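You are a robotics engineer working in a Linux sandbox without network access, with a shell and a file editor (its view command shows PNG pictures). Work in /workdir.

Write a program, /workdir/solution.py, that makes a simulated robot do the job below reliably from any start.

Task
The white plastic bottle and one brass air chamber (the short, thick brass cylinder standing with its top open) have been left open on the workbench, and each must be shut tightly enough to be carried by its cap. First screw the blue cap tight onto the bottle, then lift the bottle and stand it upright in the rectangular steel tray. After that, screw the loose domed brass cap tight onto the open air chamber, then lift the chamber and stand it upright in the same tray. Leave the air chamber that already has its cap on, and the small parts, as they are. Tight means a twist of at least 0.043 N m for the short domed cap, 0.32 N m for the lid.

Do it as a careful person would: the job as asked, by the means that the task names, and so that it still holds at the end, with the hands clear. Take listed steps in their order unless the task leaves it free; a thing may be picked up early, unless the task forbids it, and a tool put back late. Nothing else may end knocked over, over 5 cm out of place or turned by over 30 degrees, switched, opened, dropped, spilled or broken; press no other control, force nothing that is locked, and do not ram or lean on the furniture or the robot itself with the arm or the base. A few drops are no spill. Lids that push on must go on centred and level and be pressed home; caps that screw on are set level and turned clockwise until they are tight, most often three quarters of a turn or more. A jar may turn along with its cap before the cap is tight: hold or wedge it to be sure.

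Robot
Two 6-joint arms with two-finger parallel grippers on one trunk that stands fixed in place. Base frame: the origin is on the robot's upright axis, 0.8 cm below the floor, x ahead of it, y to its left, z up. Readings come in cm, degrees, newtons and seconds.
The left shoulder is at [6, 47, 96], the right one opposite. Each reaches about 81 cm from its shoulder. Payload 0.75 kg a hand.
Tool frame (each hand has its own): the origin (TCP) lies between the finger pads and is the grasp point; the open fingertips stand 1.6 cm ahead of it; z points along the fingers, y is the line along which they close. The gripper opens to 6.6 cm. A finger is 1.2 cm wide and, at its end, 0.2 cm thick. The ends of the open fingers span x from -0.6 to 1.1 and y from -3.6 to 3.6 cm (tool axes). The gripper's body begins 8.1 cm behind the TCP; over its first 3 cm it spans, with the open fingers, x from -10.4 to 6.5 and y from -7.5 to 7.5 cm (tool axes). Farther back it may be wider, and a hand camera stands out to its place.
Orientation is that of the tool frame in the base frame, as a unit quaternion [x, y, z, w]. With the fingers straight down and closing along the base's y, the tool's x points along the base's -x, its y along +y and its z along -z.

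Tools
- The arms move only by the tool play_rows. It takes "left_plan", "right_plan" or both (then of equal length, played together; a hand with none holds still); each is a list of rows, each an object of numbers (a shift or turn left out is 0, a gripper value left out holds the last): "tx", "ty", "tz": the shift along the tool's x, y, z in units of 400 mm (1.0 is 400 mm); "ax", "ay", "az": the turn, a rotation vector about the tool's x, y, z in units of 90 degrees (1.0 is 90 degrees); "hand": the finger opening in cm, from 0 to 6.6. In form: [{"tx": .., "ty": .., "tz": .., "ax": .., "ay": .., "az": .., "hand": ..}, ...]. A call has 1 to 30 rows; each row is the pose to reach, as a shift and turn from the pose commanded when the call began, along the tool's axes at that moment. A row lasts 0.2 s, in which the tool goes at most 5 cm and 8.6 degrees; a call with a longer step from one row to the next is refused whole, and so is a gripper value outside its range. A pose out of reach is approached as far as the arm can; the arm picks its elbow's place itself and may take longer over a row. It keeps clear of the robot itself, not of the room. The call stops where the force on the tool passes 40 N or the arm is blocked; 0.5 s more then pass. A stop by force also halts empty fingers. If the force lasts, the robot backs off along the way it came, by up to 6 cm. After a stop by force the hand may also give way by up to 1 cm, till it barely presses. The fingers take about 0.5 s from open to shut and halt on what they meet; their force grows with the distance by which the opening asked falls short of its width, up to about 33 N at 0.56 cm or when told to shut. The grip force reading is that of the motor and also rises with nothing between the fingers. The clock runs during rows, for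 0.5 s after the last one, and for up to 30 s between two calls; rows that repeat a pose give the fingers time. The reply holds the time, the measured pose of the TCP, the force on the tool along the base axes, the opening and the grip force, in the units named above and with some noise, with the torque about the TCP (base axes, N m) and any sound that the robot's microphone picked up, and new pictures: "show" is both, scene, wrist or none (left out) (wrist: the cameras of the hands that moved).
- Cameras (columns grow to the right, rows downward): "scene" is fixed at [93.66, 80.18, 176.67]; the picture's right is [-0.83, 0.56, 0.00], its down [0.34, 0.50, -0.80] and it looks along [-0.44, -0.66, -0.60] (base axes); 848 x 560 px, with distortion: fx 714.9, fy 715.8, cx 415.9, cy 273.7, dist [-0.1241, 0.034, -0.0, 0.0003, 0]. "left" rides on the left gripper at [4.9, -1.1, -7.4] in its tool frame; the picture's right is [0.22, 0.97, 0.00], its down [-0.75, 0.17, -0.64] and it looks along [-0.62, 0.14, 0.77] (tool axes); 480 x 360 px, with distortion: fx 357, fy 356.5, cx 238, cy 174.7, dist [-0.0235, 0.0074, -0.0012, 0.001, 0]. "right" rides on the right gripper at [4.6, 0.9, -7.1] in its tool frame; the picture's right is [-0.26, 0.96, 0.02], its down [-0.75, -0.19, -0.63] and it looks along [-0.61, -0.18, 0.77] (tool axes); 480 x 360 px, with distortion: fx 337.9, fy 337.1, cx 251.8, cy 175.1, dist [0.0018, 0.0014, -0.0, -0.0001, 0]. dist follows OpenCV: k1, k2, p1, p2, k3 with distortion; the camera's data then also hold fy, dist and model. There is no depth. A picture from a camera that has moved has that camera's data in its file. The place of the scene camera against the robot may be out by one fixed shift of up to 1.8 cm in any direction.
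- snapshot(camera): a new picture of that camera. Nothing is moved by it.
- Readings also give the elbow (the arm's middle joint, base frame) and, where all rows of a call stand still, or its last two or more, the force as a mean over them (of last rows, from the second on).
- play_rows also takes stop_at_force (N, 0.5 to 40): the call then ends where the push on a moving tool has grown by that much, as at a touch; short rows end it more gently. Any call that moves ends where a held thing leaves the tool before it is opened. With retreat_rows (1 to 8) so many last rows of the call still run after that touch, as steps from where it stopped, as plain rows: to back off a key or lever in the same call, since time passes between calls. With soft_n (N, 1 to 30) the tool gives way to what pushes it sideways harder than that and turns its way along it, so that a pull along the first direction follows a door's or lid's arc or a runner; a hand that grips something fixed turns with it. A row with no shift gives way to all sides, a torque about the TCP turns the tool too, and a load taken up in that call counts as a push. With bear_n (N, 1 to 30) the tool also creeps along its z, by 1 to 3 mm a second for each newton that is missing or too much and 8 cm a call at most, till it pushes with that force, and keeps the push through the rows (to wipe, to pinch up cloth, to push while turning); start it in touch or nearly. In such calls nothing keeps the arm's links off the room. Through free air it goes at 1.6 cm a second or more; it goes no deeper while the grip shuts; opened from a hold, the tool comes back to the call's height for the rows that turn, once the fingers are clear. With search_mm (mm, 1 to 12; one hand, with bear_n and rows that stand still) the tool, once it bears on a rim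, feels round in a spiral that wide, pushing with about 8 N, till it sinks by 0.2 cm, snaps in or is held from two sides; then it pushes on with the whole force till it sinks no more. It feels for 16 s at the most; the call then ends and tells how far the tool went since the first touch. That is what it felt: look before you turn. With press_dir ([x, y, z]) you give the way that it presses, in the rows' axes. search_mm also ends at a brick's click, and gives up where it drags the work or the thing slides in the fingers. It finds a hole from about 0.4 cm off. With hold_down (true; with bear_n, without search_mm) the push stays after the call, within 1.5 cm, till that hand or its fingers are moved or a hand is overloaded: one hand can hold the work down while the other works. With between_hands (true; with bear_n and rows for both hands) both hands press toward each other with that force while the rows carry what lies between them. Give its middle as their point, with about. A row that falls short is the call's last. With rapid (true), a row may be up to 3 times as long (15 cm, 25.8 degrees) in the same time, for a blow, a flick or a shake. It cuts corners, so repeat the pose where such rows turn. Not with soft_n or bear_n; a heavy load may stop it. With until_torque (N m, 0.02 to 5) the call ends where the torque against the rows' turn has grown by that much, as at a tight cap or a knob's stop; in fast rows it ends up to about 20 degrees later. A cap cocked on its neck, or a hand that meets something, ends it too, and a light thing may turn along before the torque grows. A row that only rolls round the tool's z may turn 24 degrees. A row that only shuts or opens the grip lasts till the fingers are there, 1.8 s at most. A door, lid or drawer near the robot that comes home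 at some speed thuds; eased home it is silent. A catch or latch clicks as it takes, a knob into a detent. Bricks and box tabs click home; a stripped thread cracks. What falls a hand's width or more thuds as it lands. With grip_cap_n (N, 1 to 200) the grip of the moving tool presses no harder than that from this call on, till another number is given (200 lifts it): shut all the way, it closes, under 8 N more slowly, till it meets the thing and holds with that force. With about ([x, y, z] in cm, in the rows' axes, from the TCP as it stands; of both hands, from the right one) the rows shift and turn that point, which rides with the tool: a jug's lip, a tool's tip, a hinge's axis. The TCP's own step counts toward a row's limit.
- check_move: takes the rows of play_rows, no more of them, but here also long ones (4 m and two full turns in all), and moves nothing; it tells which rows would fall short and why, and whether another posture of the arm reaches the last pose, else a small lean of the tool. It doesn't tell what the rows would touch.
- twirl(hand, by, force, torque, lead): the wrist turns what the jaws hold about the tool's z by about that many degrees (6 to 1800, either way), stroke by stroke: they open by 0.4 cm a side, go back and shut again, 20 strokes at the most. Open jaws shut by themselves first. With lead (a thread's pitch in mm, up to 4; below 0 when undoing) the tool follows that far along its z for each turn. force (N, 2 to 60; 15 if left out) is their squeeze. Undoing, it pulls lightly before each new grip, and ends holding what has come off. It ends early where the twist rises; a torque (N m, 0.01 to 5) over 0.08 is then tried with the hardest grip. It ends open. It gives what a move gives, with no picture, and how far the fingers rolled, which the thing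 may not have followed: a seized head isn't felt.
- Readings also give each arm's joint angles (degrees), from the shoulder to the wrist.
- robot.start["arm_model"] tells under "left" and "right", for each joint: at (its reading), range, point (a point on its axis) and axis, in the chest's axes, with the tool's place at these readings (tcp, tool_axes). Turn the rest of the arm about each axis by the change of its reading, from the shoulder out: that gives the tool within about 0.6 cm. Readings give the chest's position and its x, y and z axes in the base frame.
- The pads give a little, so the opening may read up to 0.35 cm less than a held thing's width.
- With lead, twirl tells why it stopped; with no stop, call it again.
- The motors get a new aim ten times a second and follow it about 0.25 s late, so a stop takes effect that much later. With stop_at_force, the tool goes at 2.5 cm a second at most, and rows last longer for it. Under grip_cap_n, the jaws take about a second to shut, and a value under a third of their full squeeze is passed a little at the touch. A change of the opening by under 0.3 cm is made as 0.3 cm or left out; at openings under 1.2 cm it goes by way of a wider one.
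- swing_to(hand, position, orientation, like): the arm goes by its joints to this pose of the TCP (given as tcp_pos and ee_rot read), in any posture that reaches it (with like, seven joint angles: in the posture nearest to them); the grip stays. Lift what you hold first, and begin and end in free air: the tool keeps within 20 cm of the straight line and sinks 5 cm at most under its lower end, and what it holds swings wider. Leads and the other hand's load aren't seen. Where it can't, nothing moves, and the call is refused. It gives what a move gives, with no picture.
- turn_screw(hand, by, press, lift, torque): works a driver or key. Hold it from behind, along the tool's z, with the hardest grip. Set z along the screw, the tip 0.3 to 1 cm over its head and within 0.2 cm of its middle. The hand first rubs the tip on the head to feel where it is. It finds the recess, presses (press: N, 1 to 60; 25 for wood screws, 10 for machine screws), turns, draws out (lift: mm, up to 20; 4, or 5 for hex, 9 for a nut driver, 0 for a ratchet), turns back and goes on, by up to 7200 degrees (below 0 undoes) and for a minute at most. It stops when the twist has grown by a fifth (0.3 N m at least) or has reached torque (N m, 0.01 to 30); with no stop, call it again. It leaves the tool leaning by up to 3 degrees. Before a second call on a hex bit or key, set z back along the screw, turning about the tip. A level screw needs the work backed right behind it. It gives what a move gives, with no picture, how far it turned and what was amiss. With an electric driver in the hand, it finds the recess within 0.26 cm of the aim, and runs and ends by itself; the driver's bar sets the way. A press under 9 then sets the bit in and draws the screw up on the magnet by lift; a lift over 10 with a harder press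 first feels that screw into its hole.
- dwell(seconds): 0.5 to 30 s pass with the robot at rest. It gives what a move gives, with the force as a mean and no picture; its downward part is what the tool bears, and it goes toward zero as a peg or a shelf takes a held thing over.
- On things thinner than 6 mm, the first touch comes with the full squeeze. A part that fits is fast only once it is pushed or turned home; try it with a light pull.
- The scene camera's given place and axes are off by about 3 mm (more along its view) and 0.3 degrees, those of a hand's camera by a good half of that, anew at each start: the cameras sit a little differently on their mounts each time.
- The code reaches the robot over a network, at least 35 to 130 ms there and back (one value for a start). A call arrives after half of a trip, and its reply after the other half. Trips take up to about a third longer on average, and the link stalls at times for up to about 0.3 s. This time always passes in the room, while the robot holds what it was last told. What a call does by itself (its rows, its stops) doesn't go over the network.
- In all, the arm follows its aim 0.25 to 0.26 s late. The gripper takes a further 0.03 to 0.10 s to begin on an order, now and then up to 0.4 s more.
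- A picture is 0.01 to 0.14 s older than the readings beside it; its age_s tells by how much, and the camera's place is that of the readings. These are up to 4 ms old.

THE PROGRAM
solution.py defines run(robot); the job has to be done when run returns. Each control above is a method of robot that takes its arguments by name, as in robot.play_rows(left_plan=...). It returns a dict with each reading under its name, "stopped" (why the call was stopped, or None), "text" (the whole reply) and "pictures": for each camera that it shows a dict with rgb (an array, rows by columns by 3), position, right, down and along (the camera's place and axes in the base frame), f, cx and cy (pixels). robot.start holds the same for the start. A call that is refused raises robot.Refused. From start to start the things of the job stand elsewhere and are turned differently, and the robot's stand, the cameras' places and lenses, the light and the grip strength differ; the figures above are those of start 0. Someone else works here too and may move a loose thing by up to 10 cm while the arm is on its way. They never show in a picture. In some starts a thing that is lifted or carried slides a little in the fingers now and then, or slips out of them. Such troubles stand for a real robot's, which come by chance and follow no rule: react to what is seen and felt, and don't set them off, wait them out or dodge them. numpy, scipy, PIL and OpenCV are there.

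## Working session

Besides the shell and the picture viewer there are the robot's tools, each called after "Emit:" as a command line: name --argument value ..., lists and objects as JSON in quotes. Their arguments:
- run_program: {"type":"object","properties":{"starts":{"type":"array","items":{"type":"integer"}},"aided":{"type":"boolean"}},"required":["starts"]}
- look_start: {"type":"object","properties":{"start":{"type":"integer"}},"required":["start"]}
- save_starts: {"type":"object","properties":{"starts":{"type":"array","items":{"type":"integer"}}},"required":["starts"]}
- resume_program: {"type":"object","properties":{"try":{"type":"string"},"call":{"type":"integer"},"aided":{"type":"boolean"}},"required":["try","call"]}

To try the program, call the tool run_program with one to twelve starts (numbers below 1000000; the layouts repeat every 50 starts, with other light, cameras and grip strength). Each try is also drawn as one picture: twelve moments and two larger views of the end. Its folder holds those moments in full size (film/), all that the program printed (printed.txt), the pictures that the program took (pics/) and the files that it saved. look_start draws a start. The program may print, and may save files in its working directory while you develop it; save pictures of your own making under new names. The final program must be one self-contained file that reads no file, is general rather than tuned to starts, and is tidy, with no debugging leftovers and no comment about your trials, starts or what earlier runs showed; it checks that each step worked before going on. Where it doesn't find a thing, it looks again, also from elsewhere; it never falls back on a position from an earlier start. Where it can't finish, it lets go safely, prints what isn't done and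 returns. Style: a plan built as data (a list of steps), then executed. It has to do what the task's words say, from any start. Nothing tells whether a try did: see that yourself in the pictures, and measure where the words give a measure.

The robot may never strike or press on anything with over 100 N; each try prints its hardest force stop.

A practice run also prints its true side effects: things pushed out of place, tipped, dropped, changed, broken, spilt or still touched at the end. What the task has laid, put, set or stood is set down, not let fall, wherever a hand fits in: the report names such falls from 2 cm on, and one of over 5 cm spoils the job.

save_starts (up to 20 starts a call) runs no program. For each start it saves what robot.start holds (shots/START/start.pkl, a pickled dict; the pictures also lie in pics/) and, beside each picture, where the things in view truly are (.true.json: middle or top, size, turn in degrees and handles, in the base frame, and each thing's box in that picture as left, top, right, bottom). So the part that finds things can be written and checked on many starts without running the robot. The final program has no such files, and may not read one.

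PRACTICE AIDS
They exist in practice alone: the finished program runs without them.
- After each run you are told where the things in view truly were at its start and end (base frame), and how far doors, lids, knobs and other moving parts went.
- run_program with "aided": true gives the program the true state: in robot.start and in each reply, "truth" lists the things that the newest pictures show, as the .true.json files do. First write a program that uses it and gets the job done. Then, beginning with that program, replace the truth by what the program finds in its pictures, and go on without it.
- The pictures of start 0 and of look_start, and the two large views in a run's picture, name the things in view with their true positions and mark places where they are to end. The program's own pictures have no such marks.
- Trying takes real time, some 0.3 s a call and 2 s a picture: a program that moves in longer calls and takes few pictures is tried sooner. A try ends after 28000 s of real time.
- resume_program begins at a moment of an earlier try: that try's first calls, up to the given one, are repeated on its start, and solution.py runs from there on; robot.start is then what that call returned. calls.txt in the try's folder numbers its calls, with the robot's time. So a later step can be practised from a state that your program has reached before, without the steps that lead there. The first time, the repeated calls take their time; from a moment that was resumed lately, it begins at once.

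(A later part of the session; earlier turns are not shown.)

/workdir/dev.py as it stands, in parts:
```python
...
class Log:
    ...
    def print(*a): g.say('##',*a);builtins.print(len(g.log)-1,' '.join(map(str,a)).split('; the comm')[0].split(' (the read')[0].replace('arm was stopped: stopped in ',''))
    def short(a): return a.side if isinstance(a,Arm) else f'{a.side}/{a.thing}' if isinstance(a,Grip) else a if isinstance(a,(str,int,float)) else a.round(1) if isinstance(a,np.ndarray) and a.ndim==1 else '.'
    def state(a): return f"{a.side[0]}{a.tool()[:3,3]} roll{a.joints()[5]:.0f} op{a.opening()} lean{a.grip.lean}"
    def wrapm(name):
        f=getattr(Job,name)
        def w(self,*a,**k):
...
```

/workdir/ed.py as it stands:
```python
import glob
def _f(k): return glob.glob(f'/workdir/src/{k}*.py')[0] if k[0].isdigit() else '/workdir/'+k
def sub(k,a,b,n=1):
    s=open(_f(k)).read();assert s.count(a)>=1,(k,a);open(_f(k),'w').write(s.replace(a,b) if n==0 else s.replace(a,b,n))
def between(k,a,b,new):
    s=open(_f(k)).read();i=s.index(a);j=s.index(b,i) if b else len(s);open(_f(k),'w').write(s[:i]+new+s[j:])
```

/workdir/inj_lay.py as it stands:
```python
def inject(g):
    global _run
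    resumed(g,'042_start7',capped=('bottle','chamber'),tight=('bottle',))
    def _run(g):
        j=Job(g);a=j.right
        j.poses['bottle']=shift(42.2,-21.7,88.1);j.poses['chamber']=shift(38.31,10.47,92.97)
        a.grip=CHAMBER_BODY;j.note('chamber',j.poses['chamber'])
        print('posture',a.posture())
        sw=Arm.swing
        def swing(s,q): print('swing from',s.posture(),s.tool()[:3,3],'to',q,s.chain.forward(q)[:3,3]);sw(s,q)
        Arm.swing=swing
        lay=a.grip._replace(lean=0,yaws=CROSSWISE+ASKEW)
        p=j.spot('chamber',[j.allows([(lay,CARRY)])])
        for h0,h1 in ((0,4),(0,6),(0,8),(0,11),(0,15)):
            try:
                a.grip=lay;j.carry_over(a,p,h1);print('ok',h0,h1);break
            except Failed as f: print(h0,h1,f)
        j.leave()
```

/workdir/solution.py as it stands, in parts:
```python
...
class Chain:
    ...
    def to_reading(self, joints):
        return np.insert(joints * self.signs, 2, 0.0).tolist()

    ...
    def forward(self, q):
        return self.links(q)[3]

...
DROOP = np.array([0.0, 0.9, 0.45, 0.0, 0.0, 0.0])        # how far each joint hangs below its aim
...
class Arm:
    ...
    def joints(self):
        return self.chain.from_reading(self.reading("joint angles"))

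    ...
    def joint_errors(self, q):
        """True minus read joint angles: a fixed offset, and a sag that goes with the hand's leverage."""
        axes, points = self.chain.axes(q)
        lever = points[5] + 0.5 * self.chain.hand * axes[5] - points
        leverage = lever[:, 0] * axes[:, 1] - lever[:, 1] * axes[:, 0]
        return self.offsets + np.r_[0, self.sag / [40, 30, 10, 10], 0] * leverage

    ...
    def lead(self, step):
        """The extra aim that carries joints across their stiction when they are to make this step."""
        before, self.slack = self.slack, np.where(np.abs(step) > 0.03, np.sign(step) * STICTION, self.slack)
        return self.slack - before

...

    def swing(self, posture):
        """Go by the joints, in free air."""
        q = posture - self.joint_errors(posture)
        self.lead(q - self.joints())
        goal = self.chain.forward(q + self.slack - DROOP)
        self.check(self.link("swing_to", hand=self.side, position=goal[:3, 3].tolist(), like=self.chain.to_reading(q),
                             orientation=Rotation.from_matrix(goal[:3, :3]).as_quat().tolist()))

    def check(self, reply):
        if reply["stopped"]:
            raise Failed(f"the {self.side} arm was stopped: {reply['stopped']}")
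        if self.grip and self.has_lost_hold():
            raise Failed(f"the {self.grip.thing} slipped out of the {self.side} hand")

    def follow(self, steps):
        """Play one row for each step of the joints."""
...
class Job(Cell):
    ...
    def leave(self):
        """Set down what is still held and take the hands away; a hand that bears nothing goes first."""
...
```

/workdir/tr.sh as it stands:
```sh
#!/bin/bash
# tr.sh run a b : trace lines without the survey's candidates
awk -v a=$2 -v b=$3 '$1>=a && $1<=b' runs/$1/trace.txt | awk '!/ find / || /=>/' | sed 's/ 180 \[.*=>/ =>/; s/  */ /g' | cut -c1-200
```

```bash
cd /workdir && python - <<'E'
from ed import *
between('60','    def swing(self, posture):','    def check(self','''    def swing(self, posture):
        """Go by the joints, in free air; row by row where the robot finds no way of its own."""
        q, slack = posture - self.joint_errors(posture), self.slack
        self.lead(way := q - self.joints())
        goal = self.chain.forward(q + self.slack - DROOP)
        try:
            reply = self.link("swing_to", hand=self.side, position=goal[:3, 3].tolist(), like=self.chain.to_reading(q),
                              orientation=Rotation.from_matrix(goal[:3, :3]).as_quat().tolist())
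        except Failed:
            self.slack, count = slack, int(np.abs(way).sum() / 5) + 1
            self.follow([way / count] * count)
        else:
            self.check(reply)

''')
sub('inj_lay.py',"((0,4),(0,6),(0,8),(0,11),(0,15))","()")
sub('inj_lay.py',"        j.leave()","        j.leave();print([(n,r['right_joint angles']) for n,k,r in g.log[:6]])")
E
cat src/*.py dev.py inj_lay.py > solution.py
```

```text
(no output)
```

Emit:
resume_program --try "042_start7" --call 289

```text
start 7: the program ran to its end; ended at 515 s after 11 calls; force stops 0; side effects: chamber tipped; picture: runs/045_start7/film.png
truly, at the start (base frame, cm): bottle of cleaning concentrate middle [47.6, -3.2, 96.2], turned -30.0 degrees; parts tray top [39.5, -24.9, 88.2], turned 67.0 degrees; air chamber middle [50.9, 15.6, 89.9], turned -97.0 degrees; lid middle [38.9, 8.2, 88.6], turned -93.0 degrees; short domed cap middle [42.6, 23.0, 89.8], turned -93.0 degrees; steel parts tray middle [39.5, -24.9, 88.9], turned 67.0 degrees; threaded pipe nipple middle [55.6, 7.1, 88.4], turned -79.0 degrees; threaded pipe nipple middle [56.1, 5.9, 88.4], turned -80.0 degrees; threaded pipe nipple middle [56.6, 4.7, 88.4], turned -80.0 degrees; threaded pipe nipple middle [56.9, 3.3, 88.4], turned -83.0 degrees; threaded pipe nipple middle [56.9, 2.0, 88.4], turned -84.0 degrees; knurled ring nut middle [57.6, -7.9, 88.2], turned -133.0 degrees; threaded pipe nipple middle [57.4, 0.8, 88.4], turned -82.0 degrees; threaded pipe nipple middle [57.7, -1.8, 88.4], turned -82.0 degrees; threaded pipe nipple middle [57.5, -0.5, 88.4], turned -83.0 degrees; threaded pipe nipple middle [58.3, -3.0, 88.4], turned -83.0 degrees
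truly, at the end (base frame, cm): bottle of cleaning concentrate middle [41.8, -21.7, 96.6], turned -40.0 degrees; parts tray top [39.5, -24.9, 88.2], turned 67.0 degrees; air chamber middle [32.6, -3.3, 89.3], turned -122.0 degrees; lid middle [41.8, -21.7, 104.5], turned 114.0 degrees; steel parts tray middle [39.5, -24.9, 88.9], turned 67.0 degrees; parts scale tare button middle [35.2, 67.9, 89.7], slid to -0.0 (shut 0.0, open 0.2); clamp ram middle [58.3, -45.8, 104.8], slid to 0.0 (shut 0.0, open 3.2); hand pump middle [56.8, -55.8, 100.1], slid to -0.0 (shut 0.0, open 4.0); sealing pad middle [58.3, -45.8, 98.1], slid to -0.0 (shut 0.0, open 1.3); vent button middle [56.0, -51.2, 91.0], slid to -0.0 (shut 0.0, open 0.4)
truly, parts that move: parts scale tare button slides from 0 (shut) to 2 (open) mm: -0 at the start, -0 to -0 on the way, -0 at the end; clamp ram slides from 0 (shut) to 32 (open) mm: 0 at the start, 0 to 0 on the way, 0 at the end; hand pump slides from 0 (shut) to 40 (open) mm: -0 at the start, -0 to -0 on the way, -0 at the end; sealing pad slides from 0 (shut) to 13 (open) mm: -0 at the start, -0 to -0 on the way, -0 at the end; vent button slides from 0 (shut) to 4 (open) mm: -0 at the start, -0 to -0 on the way, -0 at the end
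0 posture [ 60.84  37.76  94.29   0.09 -39.95  -0.35]
1 swing from [ 60.84  37.76  94.29   0.09 -39.95  -0.35] [37.89 10.02 95.28] to [ 58.37  35.12  61.63   0.    83.25 -91.62] [33.24 -2.79 93.6 ]
9 swing from [ 58.34  20.06  44.2    0.19 115.89 -91.15] [ 28.43 -10.52 115.2 ] to [ 17.36 -32.44 100.51   0.   111.93  17.36] [ 22.   -42.   115.73]
10 Traceback (most recent call last):
  File "solution.py", line 1769, in run
    try: _run(g)
         ~~~~^^^
  File "solution.py", line 1791, in _run
    j.leave();print([(n,r['right_joint angles']) for n,k,r in g.log[:6]])
                        ~^^^^^^^^^^^^^^^^^^^^^^
KeyError: 'right_joint angles'
```

```bash
cd /workdir && python - <<'E'
from ed import *
sub('60','''free air; row by row where the robot finds no way of its own."""''','''free air; a load goes row by row where the robot finds no way of its own."""''')
sub('60','''        except Failed:
            self.slack, count''','''        except Failed:
            if not self.grip:
                raise
            self.slack, count''')
E
cat src/*.py | awk 'length>120'; cat src/*.py dev.py > solution.py; ./tr.sh 042_start9 434 475; cat src/20_geometry.py | sed -n 1,60p
```

```text
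434 ## the domed cap is tight at 0.24 N m
434 tighten . -> l[36.73 7.32 99.33] roll42 op2.52 lean0.0 r[36.78 6.55 94.73] roll-2 op2.92 lean88 t745
436 let_go right -> l[36.73 7.32 99.33] roll43 op2.52 lean0.0 t749
438 set_down left -> l[36.88 7.13 94.17] roll43 op2.52 lean0.0 t754
440 let_go left -> t758
443 see capped air chamber 0.84 [36.97 6.37 87.59] moved [-0.21 -0.33 0.24] tilt 0.3 | true [37.4, 7.0, 89.4] 22.0 0
445 see capped air chamber 0.79 [37.05 6.4 87.49] moved [ 0.08 0.03 -0.11] tilt 0.7 | true [37.4, 7.0, 89.4] 22.0 0
450 take right/chamber -> r[36.83 5.98 91.35] roll-2 op2.92 lean35 t775
453 see capped air chamber 0.57 [37.42 6.82 89.11] moved [ 0.33 0.38 -0.12] tilt 1.1 | true [37.5, 7.0, 91.1] 23.0 1
453 lift right -> r[36.83 6.08 93.09] roll-2 op2.92 lean35 t777
454 carry_over right [38. -2. 87.4] 2.6 -> r[37.26 -2.55 94.14] roll30 op2.92 lean35 t780
455 see capped air chamber 0.62 [38.17 -1.93 90.04] moved [ 0.05 0.04 -0.15] tilt 2.9 | true [38.3, -1.8, 92.1] 2.0 1
457 ! stopped in row 8 (right hand): the held thing left the tool; the commanded pose is now the measured one
457 ## the right arm was stopped: stopped in row 8 (right hand): the held thing left the tool; the commanded pose is now the measured one
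458 let_go right -> t787
460 leave -> t790
# ---------------------------------------------------------------- geometry

UP = np.array([0.0, 0.0, 1.0])
REACH = 2.5  # how far an arm stays short of its full stretch, where its joints' friction reads as a great force


def unit(vector):
    return vector / np.maximum(np.linalg.norm(vector, axis=-1, keepdims=True), 1e-9)


def shift(x=0.0, y=0.0, z=0.0):
    pose = np.eye(4)
    pose[:3, 3] = x, y, z
    return pose


def turn(x=0.0, y=0.0, z=0.0):
    pose = np.eye(4)
    pose[:3, :3] = cv2.Rodrigues(np.radians(np.array([x, y, z], float)))[0]
    return pose


def screw(vector):
    """The pose made of a shift vector[:3] and a rotation vector vector[3:]."""
    return shift(*vector[:3]) @ turn(*vector[3:])


def unscrew(pose):
    return np.r_[pose[:3, 3], Rotation.from_matrix(pose[:3, :3]).as_rotvec(degrees=True)]


def inverse(pose):
    return np.linalg.inv(pose)


def carry(pose, points):
    return np.asarray(points) @ pose[:3, :3].T + pose[:3, 3]


def hand_pose(position, heading, lean=0.0):
    """Fingers down, leaning by `lean` toward `heading`, which is also where the camera looks."""
    return shift(*position) @ turn(z=heading) @ turn(y=180.0 - lean)


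def bearing(vector):
    return np.degrees(np.arctan2(vector[1], vector[0]))


def wrap(angle):
    return (angle + 180.0) % 360.0 - 180.0


def angle_between(a, b):
    return np.degrees(np.arccos(np.clip(unit(a) @ unit(b), -1.0, 1.0)))


def is_lying(pose):
    return abs(pose[2, 2]) < 0.5
```

```bash
cd /workdir && cat src/30_camera.py src/40_calib.py src/50_shapes.py
```

```text
# ---------------------------------------------------------------- pictures

FINE = np.float32(120)  # steps to the unit, in maps that are stored as whole numbers
FULL_OPEN = 6.6
# A finger in the tool frame, y counted from its pad: its three visible edges, and a hull round it.
FINGER_EDGES = np.array([[(0.904, 0.097, 1.594), (1.618, 1.542, -1.856)],
                         [(0.65, -0.05, 1.448), (0.18, -0.055, 1.439)],
                         [(-0.043, -0.05, 1.392), (-1.576, 0.367, -2.924)]])
FINGER_HULL = np.array([(0.92, 0.1, 1.62), (0.92, -0.05, 1.55), (-0.1, -0.06, 1.45),
                        (2.0, 2.3, -3.7), (-2.9, 0.72, -6.6), (-2.5, 2.8, -6.0), (0.0, 3.0, -5.5)])
FINGER_MIDDLE = np.array([0.0, -0.06, 0.0])


def finger_points(points, opening):
    """The points of one finger, placed on both fingers."""
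    return np.array([(points + [0, opening / 2, 0]) * [1, side, 1] + FINGER_MIDDLE for side in (1, -1)])


def camera_pose(picture):
    pose = shift(*picture["position"])
    pose[:3, :3] = Rotation.from_matrix(np.column_stack([picture[k] for k in ("right", "down", "along")])).as_matrix()
    return pose


def sample(image, pixels, method=cv2.INTER_LINEAR):
    return cv2.remap(image, np.clip(pixels, -99, 9999).astype(np.float32), None, method)


class View:
    """A hand camera's picture, with the place that the camera truly had."""

    def __init__(self, arm, picture):
        self.arm, self.joints, self.opening = arm, arm.joints(), arm.opening()
        self.read = camera_pose(picture) @ inverse(arm.mount)
        self.lens = np.array([[picture["f"], 0, picture["cx"]],
                              [0, picture.get("fy", picture["f"]), picture["cy"]], [0, 0, 1]])
        self.distortion = np.array(picture.get("dist", np.zeros(5)), float)
        self.set_image(np.asarray(picture["rgb"]))
        self.place()
        self.mask_fingers()

    def set_image(self, rgb):
        self.rgb, smooth = rgb, cv2.GaussianBlur(rgb.astype(np.float32), (0, 0), 0.8)
        self.slopes = [cv2.Sobel(smooth, -1, *order, scale=FINE / 8).astype(np.int16) for order in ((1, 0), (0, 1))]

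    def place(self, play=np.eye(4)):
        self.tool = self.arm.correction(self.joints) @ self.read @ play
        self.pose = self.tool @ screw(self.arm.mount_error) @ self.arm.mount

    def mask_fingers(self):
        self.clear = np.zeros(self.rgb.shape[:2], np.uint8)
        self.clear[3:-3, 3:-3] = 1
        for finger in finger_points(FINGER_HULL, self.opening):
            self.cover(self.clear, carry(self.tool, finger), 5)

    def cover(self, mask, points, border):
        """Blank out in a mask the convex hull of those of these points that lie ahead of the camera."""
        ahead = points[(points - self.pose[:3, 3]) @ self.pose[:3, 2] > 1.0]
        if len(ahead):
            hull = cv2.convexHull(np.clip(self.project(ahead), -9999, 9999).round().astype(np.int32))
            cv2.fillConvexPoly(mask, hull, 0)
            cv2.polylines(mask, [hull], True, 0, 2 * border)

    def project(self, points):
        local = (points - self.pose[:3, 3]) @ self.pose[:3, :3]
        depth = np.maximum(local[..., 2], 1e-3)
        x, y = local[..., 0] / depth, local[..., 1] / depth
        k1, k2, p1, p2 = self.distortion[:4]
        r2 = np.minimum(x * x + y * y, 1.0)
        gain = 1 + k1 * r2 + k2 * r2 * r2 + 2 * np.clip(p1 * y + p2 * x, -0.01, 0.01)
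        return np.stack([self.lens[0, 0] * (x * gain + p2 * r2) + self.lens[0, 2],
                         self.lens[1, 1] * (y * gain + p1 * r2) + self.lens[1, 2]], -1)

    def rays(self, pixels):
        """Unit vectors through these pixels, in the camera's axes."""
        flat = cv2.undistortPoints(np.reshape(pixels, (-1, 1, 2)).astype(float), self.lens, self.distortion)[:, 0]
        return unit(np.c_[flat, np.ones(len(flat))])

    def seek_edges(self, pixels, normals, polarity, reach):
        """The best edge along each normal, and its strength. Polarity 1: brighter outside, 0: either way."""
        steps = np.arange(-np.ceil(reach) - 0.5, np.ceil(reach) + 0.6, 0.5)
        probes = pixels[:, None] + normals[:, None] * steps[:, None]
        gx, gy = (sample(slope, probes, cv2.INTER_CUBIC) / FINE for slope in self.slopes)
        nx, ny = normals.T[:, :, None, None]
        across, along = gx * nx + gy * ny, gx * ny - gy * nx
        strength = np.sqrt((across ** 2).mean(2)) - 0.7 * np.sqrt((along ** 2).mean(2))
        strength = np.where(across.mean(2) * np.reshape(polarity, (-1, 1)) < 0, 0.0, np.maximum(strength, 0.0))
        before, middle, after = strength[:, :-2], strength[:, 1:-1], strength[:, 2:]
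        peaks = middle * (middle >= before) * (middle >= after)
        best = np.arange(len(pixels)), (np.sqrt(peaks) * np.exp(-0.5 * (steps[1:-1] / reach) ** 2)).argmax(1)
        fine = 0.25 * (after - before)[best] / np.maximum((2 * middle - before - after)[best], 1e-6)
        return pixels + normals * (steps[1:-1][best[1]] + np.clip(fine, -0.25, 0.25))[:, None], peaks[best]


# ---------------------------------------------------------------- calibration of the arms from their own pictures

OFFSET_SPREAD = [1.0, 0.6, 0.6, 3.0, 2.0, 2.5]
SAG_SPREAD = [0.2, 0.3, 0.5, 0.5]
MOUNT_SPREAD = [0.17, 0.15, 0.2, 0.18, 0.18, 0.18]
PLAY_SPREAD = [0.05, 0.05, 0.05, 0.12, 0.12, 0.12]


def fit_mount(arm, views):
    """Find how the camera sits on its bracket from the open fingers' edges; returns their residuals."""
    view = copy.copy(views[0])
    view.set_image(np.median([v.rgb for v in views], axis=0))
    ends = finger_points(FINGER_EDGES, FULL_OPEN).reshape(6, 2, 3)
    points = np.linspace(ends[:, 0], ends[:, 1], 10, axis=1)[:, 1:-1]

    def pixels():
        view.place()
        return view.project(carry(view.tool, points))

    def misses(mount_error=None):
        if mount_error is not None:
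            arm.mount_error = mount_error
        return ((pixels().reshape(-1, 2) - edges) * normals).sum(1) * (strength > 1.5)

    for reach in (28, 14, 6, 3):
        lines = pixels()
        outward = unit(lines[:, -1] - lines[:, 0])[:, ::-1] * [1, -1] * np.array([1, -1, -1, -1, 1, 1])[:, None]
        normals = np.repeat(outward, lines.shape[1], axis=0)
        edges, strength = view.seek_edges(lines.reshape(-1, 2), normals, 1, reach)
        arm.mount_error = robust_fit(misses, arm.mount_error, MOUNT_SPREAD, reach / 3, rounds=5)
    for each in views:
        each.place()
        each.mask_fingers()
    return misses


def match_features(views, per_pair=90):
    """Features seen twice: the two views' numbers and the two rays."""
    sift = cv2.SIFT_create(1200, contrastThreshold=0.006, sigma=1.8, enable_precise_upscale=True)
    found = {}
    for i, view in enumerate(views):
        keys, marks = sift.detectAndCompute(cv2.cvtColor(view.rgb, cv2.COLOR_RGB2GRAY),
                                            cv2.erode(view.clear, np.ones((9, 9))))
        if len(keys) > 10:
            found[i] = view.rays([k.pt for k in keys]), np.sqrt(marks / marks.sum(1, keepdims=True))
    matches = []
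    for i, j in itertools.combinations(found, 2):
        distance = np.sqrt(np.maximum(2 - 2 * found[i][1] @ found[j][1].T, 1e-9))
        partner, nearest = distance.argmin(1), np.partition(distance, 1, axis=1)
        ratio = np.where(distance.argmin(0)[partner] == np.arange(len(partner)), nearest[:, 0] / nearest[:, 1], 1)
        matches += [(i, j, found[i][0][k], found[j][0][partner[k]])
                    for k in ratio.argsort()[:per_pair] if ratio[k] < 0.75]
    if len(matches) < 100:
        raise Failed("the hand cameras show too little to calibrate the arms")
    return [np.array(column) for column in zip(*matches)]


def triangulate(views, matches):
    """For each match: by how many pixels the rays miss, where they meet, and pixels per cm of height."""
    first, second, a, b = matches
    poses = np.array([view.pose for view in views])
    a, b = np.einsum("nij,nj->ni", poses[first, :3, :3], a), np.einsum("nij,nj->ni", poses[second, :3, :3], b)
    base = poses[second, :3, 3] - poses[first, :3, 3]
    na, nb, normal = np.cross(base, a), np.cross(base, b), np.cross(a, b)
    focal, parallax = views[0].lens[0, 0], np.linalg.norm(normal, axis=1) + 1e-6
    miss = focal * (na * b).sum(1) / np.sqrt((na ** 2 + nb ** 2).sum(1) + 1e-9)
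    depth = (nb * normal).sum(1) / parallax ** 2
    return miss, poses[first, :3, 3] + a * depth[:, None], focal * parallax / np.maximum(depth, 5.0) * (depth > 5)


def lowest_layer(heights, thickness=0.3):
    """The height of the lowest dense layer of points."""
    heights = np.sort(heights)
    counts = np.searchsorted(heights, heights + thickness) - np.arange(len(heights))
    lowest = heights[np.argmax(counts > 0.45 * counts.max())]
    first = np.argmax(counts * (heights < lowest + 1.3 * thickness))
    return float(np.median(heights[first:first + counts[first]]))


def calibrate(arms, views):
    """Fit joint offsets, sag and camera mounts so that all pictures agree; returns the bench's height."""
    finger_misses = [fit_mount(arm, [v for v in views if v.arm is arm]) for arm in arms]
    matches = match_features(views)
    spread = (OFFSET_SPREAD + SAG_SPREAD + MOUNT_SPREAD) * len(arms) + [1000.0]
    level = len(spread) - 1
    x, on_bench = np.zeros(len(spread)), 0.0

    def misses(x):
        for arm, part in zip(arms, x[:level].reshape(len(arms), -1)):
            arm.offsets, arm.sag, arm.mount_error = np.split(part, [6, 10])
        for view, play in itertools.zip_longest(views, x[level + 1:].reshape(-1, 6), fillvalue=np.zeros(6)):
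            view.place(screw(play))
        miss, points, _ = triangulate(views, matches)
        return np.concatenate([miss, (points[:, 2] - x[level]) * on_bench] + [each() for each in finger_misses])

    for scale in (20, 8, 3, 1.2):
        x = robust_fit(misses, x, spread, scale)
    good = np.abs(misses(x)[:len(matches[0])]) < 4
    matches = [column[good] for column in matches]
    spread, x = spread + PLAY_SPREAD * len(views), np.r_[x, np.zeros(6 * len(views))]
    for band in (0.0, 0.35, 0.2):
        miss, points, sharpness = triangulate(views, matches)
        x[level] = lowest_layer(points[(np.abs(miss) < 1.5) & (sharpness > 2), 2])
        on_bench = 0.5 * sharpness * (np.abs(points[:, 2] - x[level]) < band)
        x = robust_fit(misses, x, spread, 0.6, rounds=2)
    if np.sum(np.abs(misses(x)[:len(matches[0])]) < 1) < 100:
        raise Failed("the hand cameras' pictures do not agree with each other")
    return x[level]


# ---------------------------------------------------------------- the things' shapes, and fitting them to pictures

ROUND = np.linspace(0, 2 * np.pi, 48, endpoint=False) + 0.01


def ring(radius, height, half=(0.0, 0.0)):
    """A level circle; with `half`, a rectangle of these half sides with round corners."""
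    out = np.c_[np.cos(ROUND), np.sin(ROUND)]
    return np.c_[radius * out + np.sign(out) * half, np.full(len(out), height)]


class Shape:
    """A thing standing on its foot: convex parts as (radius, height) profiles, and rims with their polarity."""

    def __init__(self, name, profiles, rims=(), half=(0.0, 0.0), sure=0.5):
        self.name, self.profiles, self.half = name, profiles, np.array(half)
        self.sure = sure  # the share of its outline that must be seen for it to count as found
        self.parts = [np.concatenate([ring(r, h, half) for r, h in profile]) for profile in profiles]
        self.rims = [(ring(r, h, half), polarity) for r, h, polarity in rims]
        self.radius, self.height = np.concatenate(profiles).max(0)
        rings = np.concatenate(self.parts).reshape(-1, len(ROUND), 3)
        surface = np.linspace(rings, np.roll(rings, 1, axis=1), 16).reshape(-1, 3)
        self.cloud = surface[np.unique(np.round(surface / 1.2), axis=0, return_index=True)[1]]

    def gap(self, pose, points):
        """How far points lie outside the shape's bounding prism."""
        local = np.abs(carry(inverse(pose), points) - self.height / 2 * UP)
        return np.maximum(np.linalg.norm(np.maximum(local[..., :2] - self.half, 0), axis=-1) - self.radius,
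                          local[..., 2] - self.height / 2)

    def middle(self, pose):
        return carry(pose, self.height / 2 * UP)

    def underside(self, pose):
        """The point under the middle that is as low as the shape's lowest."""
        return np.r_[self.middle(pose)[:2], carry(pose, np.concatenate(self.parts))[:, 2].min()]

    def reversed(self, pose):
        return pose @ shift(z=self.height) @ turn(x=180)

    def stance(self, heading, tip):
        """The pose in which it rests on the origin, tipped toward a heading by 0, 90 or 180 degrees."""
        rise = self.radius if tip == 90 else self.height / 2
        return shift(z=rise) @ turn(z=heading) @ turn(y=tip) @ shift(z=-self.height / 2)


BOTTLE = Shape("bottle", [[(2.8, 0), (3.1, 0.25), (3.2, 0.7), (3.2, 11.0), (3.0, 12.1), (1.4, 14.6)],
                          [(1.6, 14.9), (1.6, 15.15)], [(1.35, 15.15), (1.35, 16.8)]], [(1.2, 16.8, 1)], sure=0.55)
LID = Shape("blue cap", [[(1.6, 0), (1.6, 1.5), (1.52, 1.6)]], [(1.52, 1.6, -1), (1.42, 0, 1)])
CHAMBER = Shape("air chamber", [[(1.58, 0), (1.58, 0.3)], [(1.5, 0.4), (1.5, 4.2)]],
                [(1.5, 4.2, -1), (1.25, 4.2, 1), (1.52, 0, 0)])
DOME = Shape("domed cap", [[(1.26, 0), (1.26, 0.65)],
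                           [(1.35, 0.65), (1.35, 3.1), (1.26, 3.5), (1.0, 3.77), (0.45, 3.96)]],
             [(1.11, 0, 1)], sure=0.45)
TRAY = Shape("tray", [[(0.7, 0), (1.4, 2.2)]], [(1.35, 2.2, 0)], half=(7.1, 4.35))
SHUT_BOTTLE = Shape("capped bottle", BOTTLE.profiles[:2] + [np.add(LID.profiles[0], (0, 15.6))], [(1.52, 17.2, -1)])
SHUT_CHAMBER = Shape("capped air chamber", CHAMBER.profiles + [np.add(DOME.profiles[1], (0, 3.6))], sure=0.45)


class Fit(NamedTuple):
    pose: np.ndarray
    support: float   # the share of the visible outline that lies on an edge
    evidence: float  # how many more points of it do than chance would give


def trace(view, pose, points, spacing=3.0):
    """Points spaced along the outline of a convex part, with its outward normals in the picture."""
    pixels = view.project(carry(pose, points))
    loop = cv2.convexHull(pixels.astype(np.float32), returnPoints=False)[:, 0]
    loop = np.r_[loop, loop[0]]
    sides = np.diff(pixels[loop], axis=0)
    along = np.r_[0, np.cumsum(np.linalg.norm(sides, axis=1))]
    stations = np.linspace(0, along[-1], int(np.clip(along[-1] / spacing, 16, 150)), endpoint=False)
    outline = np.stack([np.interp(stations, along, column) for column in points[loop].T], 1)
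    return outline, unit(sides[np.searchsorted(along[1:-1], stations)])[:, ::-1] * [1, -1]


def hidden_by(view, solid, pixels, border):
    """Which of these pixels lie within the picture of a convex solid."""
    corners = cv2.convexHull(view.project(solid).astype(np.float32))[:, 0]
    outward = unit(np.roll(corners, -1, axis=0) - corners)[:, ::-1] * [1, -1]
    return (pixels @ outward.T - (corners * outward).sum(1)).max(1) < border


def outline(shape, pose, view, mask):
    """The shape's edges that face the camera and lie in the mask: points, normals in the picture, polarities."""
    eye, pieces, nearer = carry(inverse(pose), view.pose[:3, 3]), [], []
    rims = [(rim, 0 if is_lying(pose) else polarity, False) for rim, polarity in shape.rims
            if (eye[2] > rim[0, 2] + 1 if rim[0, 2] else eye[2] < -1)]
    parts = [(part, 0, True) for part in sorted(shape.parts, key=lambda part: abs(part[:, 2].mean() - eye[2]))]
    for points, polarity, solid in rims + parts:
        edge, normals = trace(view, pose, points)
        pixels = view.project(carry(pose, edge))
        seen = np.ones(len(edge), bool) if mask is None else sample(mask, pixels[None], cv2.INTER_NEAREST)[0] > 0
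        for part in nearer:
            seen &= ~hidden_by(view, part, pixels, 1.5)
        pieces.append((edge[seen], normals[seen], np.full(seen.sum(), polarity)))
        if solid:
            nearer.append(carry(pose, points))
    return [np.concatenate(column) for column in zip(*pieces)]


def unobstructed(view, point, others):
    """The view's mask without the other things that are nearer than this point."""
    mask, eye = view.clear.copy(), view.pose[:3, 3]
    for shape, pose in others:
        if np.linalg.norm(shape.middle(pose) - eye) < np.linalg.norm(point - eye):
            for part in shape.parts:
                view.cover(mask, carry(pose, part), 3)
    return mask


def find_edges(shape, pose, view, mask, doubt):
    """Seek the shape's edges within `doubt` cm of where they should be: points, normals, edges, strengths."""
    points, normals, polarity = outline(shape, pose, view, mask)
    if len(points) < 8:
        return None
    distance = np.linalg.norm(carry(pose, points.mean(0)) - view.pose[:3, 3])
    reach = np.clip(max(doubt, 0.075) * view.lens[0, 0] / distance, 2.5, 25)
    return view, points, normals, *view.seek_edges(view.project(carry(pose, points)), normals, polarity, reach), reach


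def edge_misses(pose, view, points, normals, edges):
    return ((view.project(carry(pose, points)) - edges) * normals).sum(1)


def fit_shape(shape, guess, views, spread, doubts, others):
    """Fit a shape to the pictures' edges, which are sought within each of the `doubts` in turn."""
    middle = shape.middle(guess)

    def posed(x):
        return shift(*middle) @ screw(x) @ shift(*-middle) @ guess

    def misses(x):
        pose = posed(x)
        return np.concatenate([edge_misses(pose, *seen) * np.minimum(strength / 2.5, 1) / reach
                               for *seen, strength, reach in found])

    x, masks = np.zeros(6), [unobstructed(view, middle, others) for view in views]
    for doubt in doubts:
        found = [each for seen in zip(views, masks) if (each := find_edges(shape, posed(x), *seen, doubt))]
        if not found:
            return Fit(guess, 0.0, -np.inf)
        x = robust_fit(misses, x, np.maximum(spread, 1e-4), 0.3, rounds=4)
    hits = np.concatenate([(np.abs(edge_misses(posed(x), *seen)) < 0.48 * reach) & (strength > 1.5)
                           for *seen, strength, reach in found])
    busy = np.concatenate([view.seek_edges(edges + 3 * reach * normals, normals, 0, reach)[1] > 2.0
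                           for view, _, normals, edges, _, reach in found])
    return Fit(posed(x), hits.sum() / (len(hits) + 10), hits.sum() - 0.3 * (len(hits) + busy.sum()))
```

Emit:
run_program --starts '[229,276,1003,1014,1021,1033]' --aided true

```text
start 229: the program ran to its end; ended at 525 s after 325 calls; force stops 0; side effects: none; picture: runs/046_start229/film.png
truly, at the start (base frame, cm): bottle of cleaning concentrate middle [32.7, -0.3, 95.5], turned 150.0 degrees; air chamber middle [51.1, 23.2, 89.2], turned 20.0 degrees; lid middle [38.8, 12.2, 87.9], turned -89.0 degrees; short domed cap middle [41.6, 27.3, 89.0], turned -89.0 degrees; steel parts tray middle [41.0, -23.4, 88.2], turned 36.0 degrees; threaded pipe nipple middle [55.6, 12.3, 87.7], turned -76.0 degrees; threaded pipe nipple middle [56.1, 11.1, 87.7], turned -76.0 degrees; threaded pipe nipple middle [56.7, 9.9, 87.7], turned -76.0 degrees; threaded pipe nipple middle [57.1, 8.5, 87.7], turned -80.0 degrees; threaded pipe nipple middle [57.2, 7.2, 87.7], turned -80.0 degrees; threaded pipe nipple middle [57.8, 6.0, 87.7], turned -78.0 degrees; threaded pipe nipple middle [58.0, 4.8, 87.7], turned -79.0 degrees; threaded pipe nipple middle [58.2, 3.5, 87.7], turned -78.0 degrees; threaded pipe nipple middle [59.0, 2.3, 87.7], turned -79.0 degrees; threaded pipe nipple middle [59.7, 14.0, 87.7], turned -72.0 degrees; knurled ring nut middle [60.3, -1.5, 87.5], turned -89.0 degrees
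truly, at the end (base frame, cm): bottle of cleaning concentrate middle [44.2, -22.7, 95.9], turned 117.0 degrees; parts tray top [41.0, -23.4, 87.5], turned 36.0 degrees; air chamber middle [36.5, -24.5, 89.6], turned 165.0 degrees; short domed cap middle [36.5, -24.5, 93.2], turned -152.0 degrees; lid middle [44.2, -22.7, 103.8], turned -123.0 degrees; steel parts tray middle [41.0, -23.4, 88.2], turned 36.0 degrees; clamp ram middle [61.7, -40.4, 104.1], slid to 0.0 (shut 0.0, open 3.2); clamp lever middle [63.7, -38.1, 108.1], turned to 0.0 degrees (shut 0.0, open 90.0); hand pump middle [60.9, -50.4, 99.4], slid to -0.0 (shut 0.0, open 4.0); sealing pad middle [61.7, -40.4, 97.4], slid to -0.0 (shut 0.0, open 1.3)
truly, parts that move: clamp ram slides from 0 (shut) to 32 (open) mm: 0 at the start, 0 to 0 on the way, 0 at the end; clamp lever turns from 0 (shut) to 90 (open) degrees: 0 at the start, 0 to 0 on the way, 0 at the end; sealing pad slides from 0 (shut) to 13 (open) mm: -0 at the start, -0 to -0 on the way, -0 at the end; cleaner timer turns from 0 (shut) to 270 (open) degrees: 0 at the start, 0 to 0 on the way, 0 at the end; hand pump slides from 0 (shut) to 40 (open) mm: -0 at the start, -0 to -0 on the way, -0 at the end; vent button slides from 0 (shut) to 4 (open) mm: -0 at the start, -0 to -0 on the way, -0 at the end
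151 the blue cap is tight at 0.57 N m
282 the domed cap is tight at 0.24 N m

start 276: the program ran to its end; ended at 797 s after 497 calls; force stops 0; side effects: none; picture: runs/046_start276/film.png
truly, at the start (base frame, cm): bottle of cleaning concentrate middle [46.7, 8.9, 97.1], turned 85.0 degrees; parts tray top [59.1, -24.8, 89.1], turned 15.0 degrees; air chamber middle [66.3, 21.5, 90.8], turned -32.0 degrees; lid middle [53.8, 9.1, 89.5], turned -92.0 degrees; short domed cap middle [57.3, 24.0, 90.7], turned -92.0 degrees; steel parts tray middle [59.1, -24.8, 89.8], turned 15.0 degrees
truly, at the end (base frame, cm): bottle of cleaning concentrate middle [62.4, -23.0, 97.5], turned 52.0 degrees; parts tray top [59.1, -24.8, 89.1], turned 15.0 degrees; air chamber middle [55.0, -27.6, 91.2], turned 129.0 degrees; short domed cap middle [55.0, -27.6, 94.8], turned 152.0 degrees
truly, parts that move: clamp ram slides from 0 (shut) to 32 (open) mm: 0 at the start, 0 to 0 on the way, 0 at the end; clamp lever turns from 0 (shut) to 90 (open) degrees: 0 at the start, 0 to 0 on the way, 0 at the end; sealing pad slides from 0 (shut) to 13 (open) mm: -0 at the start, -0 to -0 on the way, -0 at the end; hand pump slides from 0 (shut) to 40 (open) mm: -0 at the start, -0 to -0 on the way, -0 at the end; vent button slides from 0 (shut) to 4 (open) mm: -0 at the start, -0 to -0 on the way, -0 at the end; gauge needle turns from 0 (shut) to 275 (open) degrees: -0 at the start, -0 to -0 on the way, -0 at the end
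189 the blue cap is tight at 0.65 N m
254 the air chamber is not seen where it should be
436 the domed cap is tight at 0.26 N m

start 1003: the program ran to its end; ended at 599 s after 357 calls; force stops 0; side effects: none; picture: runs/046_start1003/film.png
truly, at the start (base frame, cm): bottle of cleaning concentrate middle [36.8, -3.6, 96.5], turned 26.0 degrees; parts tray top [40.5, -18.9, 88.5], turned 108.0 degrees; air chamber middle [47.8, 27.3, 90.2], turned -85.0 degrees; lid middle [38.5, 13.2, 88.9], turned -85.0 degrees; short domed cap middle [40.3, 28.4, 90.1], turned -85.0 degrees; steel parts tray middle [40.5, -18.9, 89.2], turned 108.0 degrees; threaded pipe nipple middle [55.3, 14.4, 88.7], turned -72.0 degrees; threaded pipe nipple middle [55.9, 13.2, 88.7], turned -72.0 degrees; threaded pipe nipple middle [56.6, 12.1, 88.7], turned -72.0 degrees; threaded pipe nipple middle [57.0, 10.8, 88.7], turned -76.0 degrees; threaded pipe nipple middle [57.2, 9.5, 88.7], turned -76.0 degrees; threaded pipe nipple middle [59.3, 16.4, 88.7], turned -68.0 degrees; threaded pipe nipple middle [57.9, 8.3, 88.7], turned -75.0 degrees; threaded pipe nipple middle [60.2, 15.1, 88.7], turned -76.0 degrees; threaded pipe nipple middle [58.2, 7.0, 88.7], turned -75.0 degrees; threaded pipe nipple middle [60.7, 13.9, 88.7], turned -76.0 degrees
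truly, at the end (base frame, cm): bottle of cleaning concentrate middle [40.2, -15.8, 96.9], turned 7.0 degrees; air chamber middle [40.3, -23.6, 90.6], turned 40.0 degrees; lid middle [40.2, -15.8, 104.8], turned 131.0 degrees; short domed cap middle [40.3, -23.6, 94.2], turned -164.0 degrees; steel parts tray middle [40.5, -18.9, 89.2], turned 108.0 degrees; wire basket middle [54.6, 52.7, 92.7], turned -85.0 degrees; clamp ram middle [64.8, -37.8, 105.1], slid to 0.0 (shut 0.0, open 3.2)
truly, parts that move: clamp ram slides from 0 (shut) to 32 (open) mm: 0 at the start, 0 to 0 on the way, 0 at the end; cleaner timer turns from 0 (shut) to 270 (open) degrees: 0 at the start, 0 to 0 on the way, 0 at the end; clamp lever turns from 0 (shut) to 90 (open) degrees: 0 at the start, 0 to 0 on the way, 0 at the end; sealing pad slides from 0 (shut) to 13 (open) mm: -0 at the start, -0 to -0 on the way, -0 at the end; hand pump slides from 0 (shut) to 40 (open) mm: -0 at the start, -0 to -0 on the way, -0 at the end; vent button slides from 0 (shut) to 4 (open) mm: -0 at the start, -0 to -0 on the way, -0 at the end
129 the blue cap is tight at 0.58 N m
167 the air chamber is not seen where it should be
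308 the domed cap is tight at 0.18 N m

start 1014: the program ran to its end; ended at 552 s after 341 calls; force stops 0; side effects: none; picture: runs/046_start1014/film.png
truly, at the start (base frame, cm): bottle of cleaning concentrate middle [33.1, 12.7, 96.4], turned 6.0 degrees; parts tray top [47.9, -13.4, 88.4], turned -105.0 degrees; air chamber middle [47.6, 16.8, 90.1], turned -65.0 degrees; hand pump middle [54.7, -50.2, 100.3], slid to -0.0 (shut 0.0, open 4.0); lid middle [40.9, 14.7, 88.8], turned -96.0 degrees; clamp ram middle [56.8, -40.4, 105.0], slid to 0.0 (shut 0.0, open 3.2); clamp lever middle [59.1, -38.4, 109.0], turned to 0.0 degrees (shut 0.0, open 90.0); short domed cap middle [45.6, 29.3, 90.0], turned -96.0 degrees; sealing pad middle [56.8, -40.4, 98.3], slid to -0.0 (shut 0.0, open 1.3); lid of the wax tin middle [48.7, -58.6, 90.0], turned -96.0 degrees; vent button middle [54.2, -45.6, 91.2], slid to -0.0 (shut 0.0, open 0.4); tin of wax middle [48.7, -58.6, 89.1], turned -96.0 degrees; gauge needle middle [61.7, -48.8, 98.3], turned to -0.0 degrees (shut 0.0, open 275.0); threaded pipe nipple middle [57.6, 12.6, 88.6], turned -83.0 degrees; threaded pipe nipple middle [58.0, 11.4, 88.6], turned -83.0 degrees; threaded pipe nipple middle [58.4, 10.2, 88.6], turned -83.0 degrees
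truly, at the end (base frame, cm): bottle of cleaning concentrate middle [49.3, -10.5, 96.8], turned -33.0 degrees; parts tray top [47.9, -13.4, 88.4], turned -105.0 degrees; air chamber middle [45.1, -17.0, 90.5], turned 30.0 degrees; clamp ram middle [56.8, -40.4, 105.0], slid to 0.0 (shut 0.0, open 3.2); hand pump middle [54.7, -50.2, 100.3], slid to -0.0 (shut 0.0, open 4.0); clamp lever middle [59.1, -38.4, 109.0], turned to 0.0 degrees (shut 0.0, open 90.0); sealing pad middle [56.8, -40.4, 98.3], slid to -0.0 (shut 0.0, open 1.3); short domed cap middle [45.1, -17.0, 94.1], turned 136.0 degrees; lid of the wax tin middle [48.7, -58.6, 90.0], turned -96.0 degrees; vent button middle [54.2, -45.6, 91.2], slid to -0.0 (shut 0.0, open 0.4); tin of wax middle [48.7, -58.6, 89.1], turned -96.0 degrees; lid middle [49.3, -10.5, 104.8], turned 117.0 degrees; gauge needle middle [61.7, -48.8, 98.3], turned to -0.0 degrees (shut 0.0, open 275.0)
truly, parts that move: hand pump slides from 0 (shut) to 40 (open) mm: -0 at the start, -0 to -0 on the way, -0 at the end; clamp ram slides from 0 (shut) to 32 (open) mm: 0 at the start, 0 to 0 on the way, 0 at the end; clamp lever turns from 0 (shut) to 90 (open) degrees: 0 at the start, 0 to 0 on the way, 0 at the end; sealing pad slides from 0 (shut) to 13 (open) mm: -0 at the start, -0 to -0 on the way, -0 at the end; vent button slides from 0 (shut) to 4 (open) mm: -0 at the start, -0 to -0 on the way, -0 at the end; gauge needle turns from 0 (shut) to 275 (open) degrees: -0 at the start, -0 to -0 on the way, -0 at the end; brass wire wheel turns from 0 (shut) to 360 (open) degrees: 0 at the start, 0 to 0 on the way, 0 at the end; cleaner timer turns from 0 (shut) to 270 (open) degrees: 0 at the start, 0 to 0 on the way, 0 at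 the end
142 the blue cap is tight at 0.60 N m
291 the domed cap is tight at 0.29 N m

start 1021: the program ran to its end; ended at 509 s after 330 calls; force stops 0; side effects: none; picture: runs/046_start1021/film.png
truly, at the start (base frame, cm): bottle of cleaning concentrate middle [45.2, 0.1, 96.1], turned -62.0 degrees; parts tray top [36.7, -15.1, 88.1], turned -158.0 degrees; air chamber middle [48.4, 24.2, 89.8], turned -107.0 degrees; lid middle [36.7, 15.8, 88.5], turned -86.0 degrees; short domed cap middle [38.7, 31.0, 89.7], turned -86.0 degrees; threaded pipe nipple middle [53.4, 16.7, 88.3], turned -73.0 degrees; hand pump middle [61.7, -45.7, 100.0], slid to -0.0 (shut 0.0, open 4.0); threaded pipe nipple middle [54.0, 15.5, 88.3], turned -73.0 degrees; clamp ram middle [62.1, -35.6, 104.7], slid to 0.0 (shut 0.0, open 3.2); threaded pipe nipple middle [54.7, 14.4, 88.3], turned -73.0 degrees; threaded pipe nipple middle [55.1, 13.0, 88.3], turned -77.0 degrees; threaded pipe nipple middle [55.2, 11.7, 88.3], turned -77.0 degrees; clamp lever middle [63.9, -33.3, 108.7], turned to 0.0 degrees (shut 0.0, open 90.0); threaded pipe nipple middle [55.9, 10.6, 88.3], turned -76.0 degrees; threaded pipe nipple middle [57.5, 18.6, 88.3], turned -69.0 degrees; threaded pipe nipple middle [56.2, 9.3, 88.3], turned -76.0 degrees
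truly, at the end (base frame, cm): bottle of cleaning concentrate middle [39.8, -13.3, 96.5], turned -72.0 degrees; parts tray top [36.7, -15.1, 88.1], turned -158.0 degrees; air chamber middle [33.1, -18.4, 90.2], turned 41.0 degrees; short domed cap middle [33.1, -18.4, 93.8], turned -150.0 degrees; lid middle [39.8, -13.3, 104.4], turned 130.0 degrees; steel parts tray middle [36.7, -15.1, 88.8], turned -158.0 degrees; parts scale tare button middle [26.2, 74.8, 89.6], slid to -0.0 (shut 0.0, open 0.2); wire basket middle [53.4, 55.0, 92.3], turned -86.0 degrees; clamp ram middle [62.1, -35.6, 104.7], slid to 0.0 (shut 0.0, open 3.2); hand pump middle [61.7, -45.7, 100.0], slid to -0.0 (shut 0.0, open 4.0); clamp lever middle [63.9, -33.3, 108.7], turned to 0.0 degrees (shut 0.0, open 90.0); sealing pad middle [62.1, -35.6, 98.0], slid to -0.0 (shut 0.0, open 1.3)
truly, parts that move: hand pump slides from 0 (shut) to 40 (open) mm: -0 at the start, -0 to -0 on the way, -0 at the end; clamp ram slides from 0 (shut) to 32 (open) mm: 0 at the start, 0 to 0 on the way, 0 at the end; clamp lever turns from 0 (shut) to 90 (open) degrees: 0 at the start, 0 to 0 on the way, 0 at the end; sealing pad slides from 0 (shut) to 13 (open) mm: -0 at the start, -0 to -0 on the way, -0 at the end; vent button slides from 0 (shut) to 4 (open) mm: -0 at the start, -0 to -0 on the way, -0 at the end; gauge needle turns from 0 (shut) to 275 (open) degrees: -0 at the start, -0 to -0 on the way, -0 at the end; cleaner timer turns from 0 (shut) to 270 (open) degrees: 0 at the start, 0 to 0 on the way, 0 at the end; parts scale tare button slides from 0 (shut) to 2 (open) mm: -0 at the start, -0 to -0 on the way, -0 at the end
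163 the blue cap is tight at 0.58 N m
286 the domed cap is tight at 0.26 N m

start 1033: the program ran to its end; ended at 551 s after 361 calls; force stops 0; side effects: none; picture: runs/046_start1033/film.png
truly, at the start (base frame, cm): bottle of cleaning concentrate middle [34.6, 10.3, 95.4], turned -21.0 degrees; parts tray top [47.2, -21.3, 87.4], turned 63.0 degrees; air chamber middle [52.1, 11.9, 89.1], turned -28.0 degrees; short domed cap middle [47.5, 24.2, 89.0], turned -96.0 degrees; lid middle [43.0, 9.6, 87.8], turned -96.0 degrees; steel parts tray middle [47.2, -21.3, 88.1], turned 63.0 degrees; threaded pipe nipple middle [61.3, -1.3, 87.6], turned -85.0 degrees; threaded pipe nipple middle [61.2, 0.0, 87.6], turned -86.0 degrees; threaded pipe nipple middle [60.7, 2.5, 87.6], turned -86.0 degrees; threaded pipe nipple middle [59.7, 7.7, 87.6], turned -82.0 degrees; threaded pipe nipple middle [61.2, 1.3, 87.6], turned -85.0 degrees; threaded pipe nipple middle [61.9, -2.5, 87.6], turned -85.0 degrees; threaded pipe nipple middle [60.8, 3.9, 87.6], turned -86.0 degrees; threaded pipe nipple middle [60.1, 6.5, 87.6], turned -82.0 degrees; threaded pipe nipple middle [60.6, 5.3, 87.6], turned -82.0 degrees
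truly, at the end (base frame, cm): bottle of cleaning concentrate middle [49.3, -19.0, 95.8], turned -64.0 degrees; parts tray top [47.2, -21.3, 87.4], turned 63.0 degrees; air chamber middle [44.0, -24.2, 89.5], turned 151.0 degrees; short domed cap middle [44.0, -24.2, 93.1], turned -137.0 degrees; lid middle [49.3, -19.0, 103.8], turned 135.0 degrees; clamp ram middle [59.8, -45.3, 104.0], slid to 0.0 (shut 0.0, open 3.2); clamp lever middle [62.0, -43.3, 108.0], turned to 0.0 degrees (shut 0.0, open 90.0); hand pump middle [57.8, -55.2, 99.3], slid to -0.0 (shut 0.0, open 4.0); sealing pad middle [59.8, -45.3, 97.3], slid to -0.0 (shut 0.0, open 1.3); steel parts tray middle [47.2, -21.3, 88.1], turned 63.0 degrees; vent button middle [57.3, -50.6, 90.2], slid to -0.0 (shut 0.0, open 0.4)
truly, parts that move: clamp ram slides from 0 (shut) to 32 (open) mm: 0 at the start, 0 to 0 on the way, 0 at the end; clamp lever turns from 0 (shut) to 90 (open) degrees: 0 at the start, 0 to 0 on the way, 0 at the end; hand pump slides from 0 (shut) to 40 (open) mm: -0 at the start, -0 to -0 on the way, -0 at the end; sealing pad slides from 0 (shut) to 13 (open) mm: -0 at the start, -0 to -0 on the way, -0 at the end; vent button slides from 0 (shut) to 4 (open) mm: -0 at the start, -0 to -0 on the way, -0 at the end; cleaner timer turns from 0 (shut) to 270 (open) degrees: 0 at the start, 0 to 0 on the way, 0 at the end
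179 the blue cap is tight at 0.57 N m
314 the domed cap is tight at 0.30 N m
```

```bash
cd /workdir && ./tr.sh 046_start276 250 255; ./tr.sh 046_start1003 163 168; grep -h "find air" runs/046_start276/trace.txt runs/046_start1003/trace.txt | grep "=>" | cut -c1-200; cat t_seat.py | head -20
```

```text
250 see capped bottle 0.81 [ 62.68 -22.39 89. ] moved [ 0.07 0.36 -0.33] tilt 0.4 | true [62.4, -23.0, 97.5] 52.0 0
254 see air chamber 0.08 [66.5 21.97 88.7 ] moved [ 0.16 0. -0.12] tilt 0.1 | true [63.2, 16.5, 90.8] -33.0 0
254 ## the air chamber is not seen where it should be
167 see air chamber 0.16 [47.68 27.11 87.53] moved [ 0.15 -0.32 -0.14] tilt 0.2 | true [51.6, 34.5, 90.2] -85.0 0
167 ## the air chamber is not seen where it should be
52   find air chamber 0 [66.3 22. ] 0.74 155 [70.2 38.6] 0.46 -3 => [66.3 22. ] 0 | true [66.3, 21.5, 90.8] 0
307   find air chamber 180 [61.2 13.5] 0.73 183 [66.9 45.6] 0.49 7 => [61.2 13.5] 0 | true [61.1, 13.0, 90.8] 0
52   find air chamber 0 [47.5 27.4] 0.85 267 [ 64.  -37.6] 0.33 -32 => [47.5 27.4] 0 | true [47.8, 27.3, 90.2] 0
219   find air chamber 180 [51.4 34.7] 0.81 177 [ 64.5 -37.9] 0.46 12 => [51.3 34.7] 0 | true [51.6, 34.5, 90.2] 0
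import pickle,glob,numpy as np,sys
np.set_printoptions(precision=2,suppress=True,sign=' ',floatmode='fixed')
A,B='air chamber','short domed cap'
for f in sorted(glob.glob('runs/*/log.pkl')):
    if int(f[5:8])<int(sys.argv[1]): continue
    L=pickle.load(open(f,'rb'))
    for i,(n,k,r) in enumerate(L):
        if k.get('bear_n')==4 and k.get('until_torque')==.15:
            T={t['name']:t for t in L[i-1][2].get('truth') or []};P=[np.array(L[j][2]['left_tcp_pos']) for j in range(i-3,i+1) if 'left_tcp_pos' in L[j][2]]
            u=P[0][:2]-(6,47);d=np.linalg.norm(u);u/=d;M=np.array([[*u,0],[-u[1],u[0],0],[0,0,1]])
            off=lambda j:(lambda T:M@np.subtract(T[B]['centre'],T[A]['centre']) if A in T and B in T else None)({t['name']:t for t in L[j][2].get('truth') or []})
            print(f[5:-8].ljust(15),'r%.0f'%d,*[M@(b-a) for a,b in zip(P,P[1:])],'true',off(i-3)[:2] if off(i-3) is not None else None,off(i-1),off(i))
```

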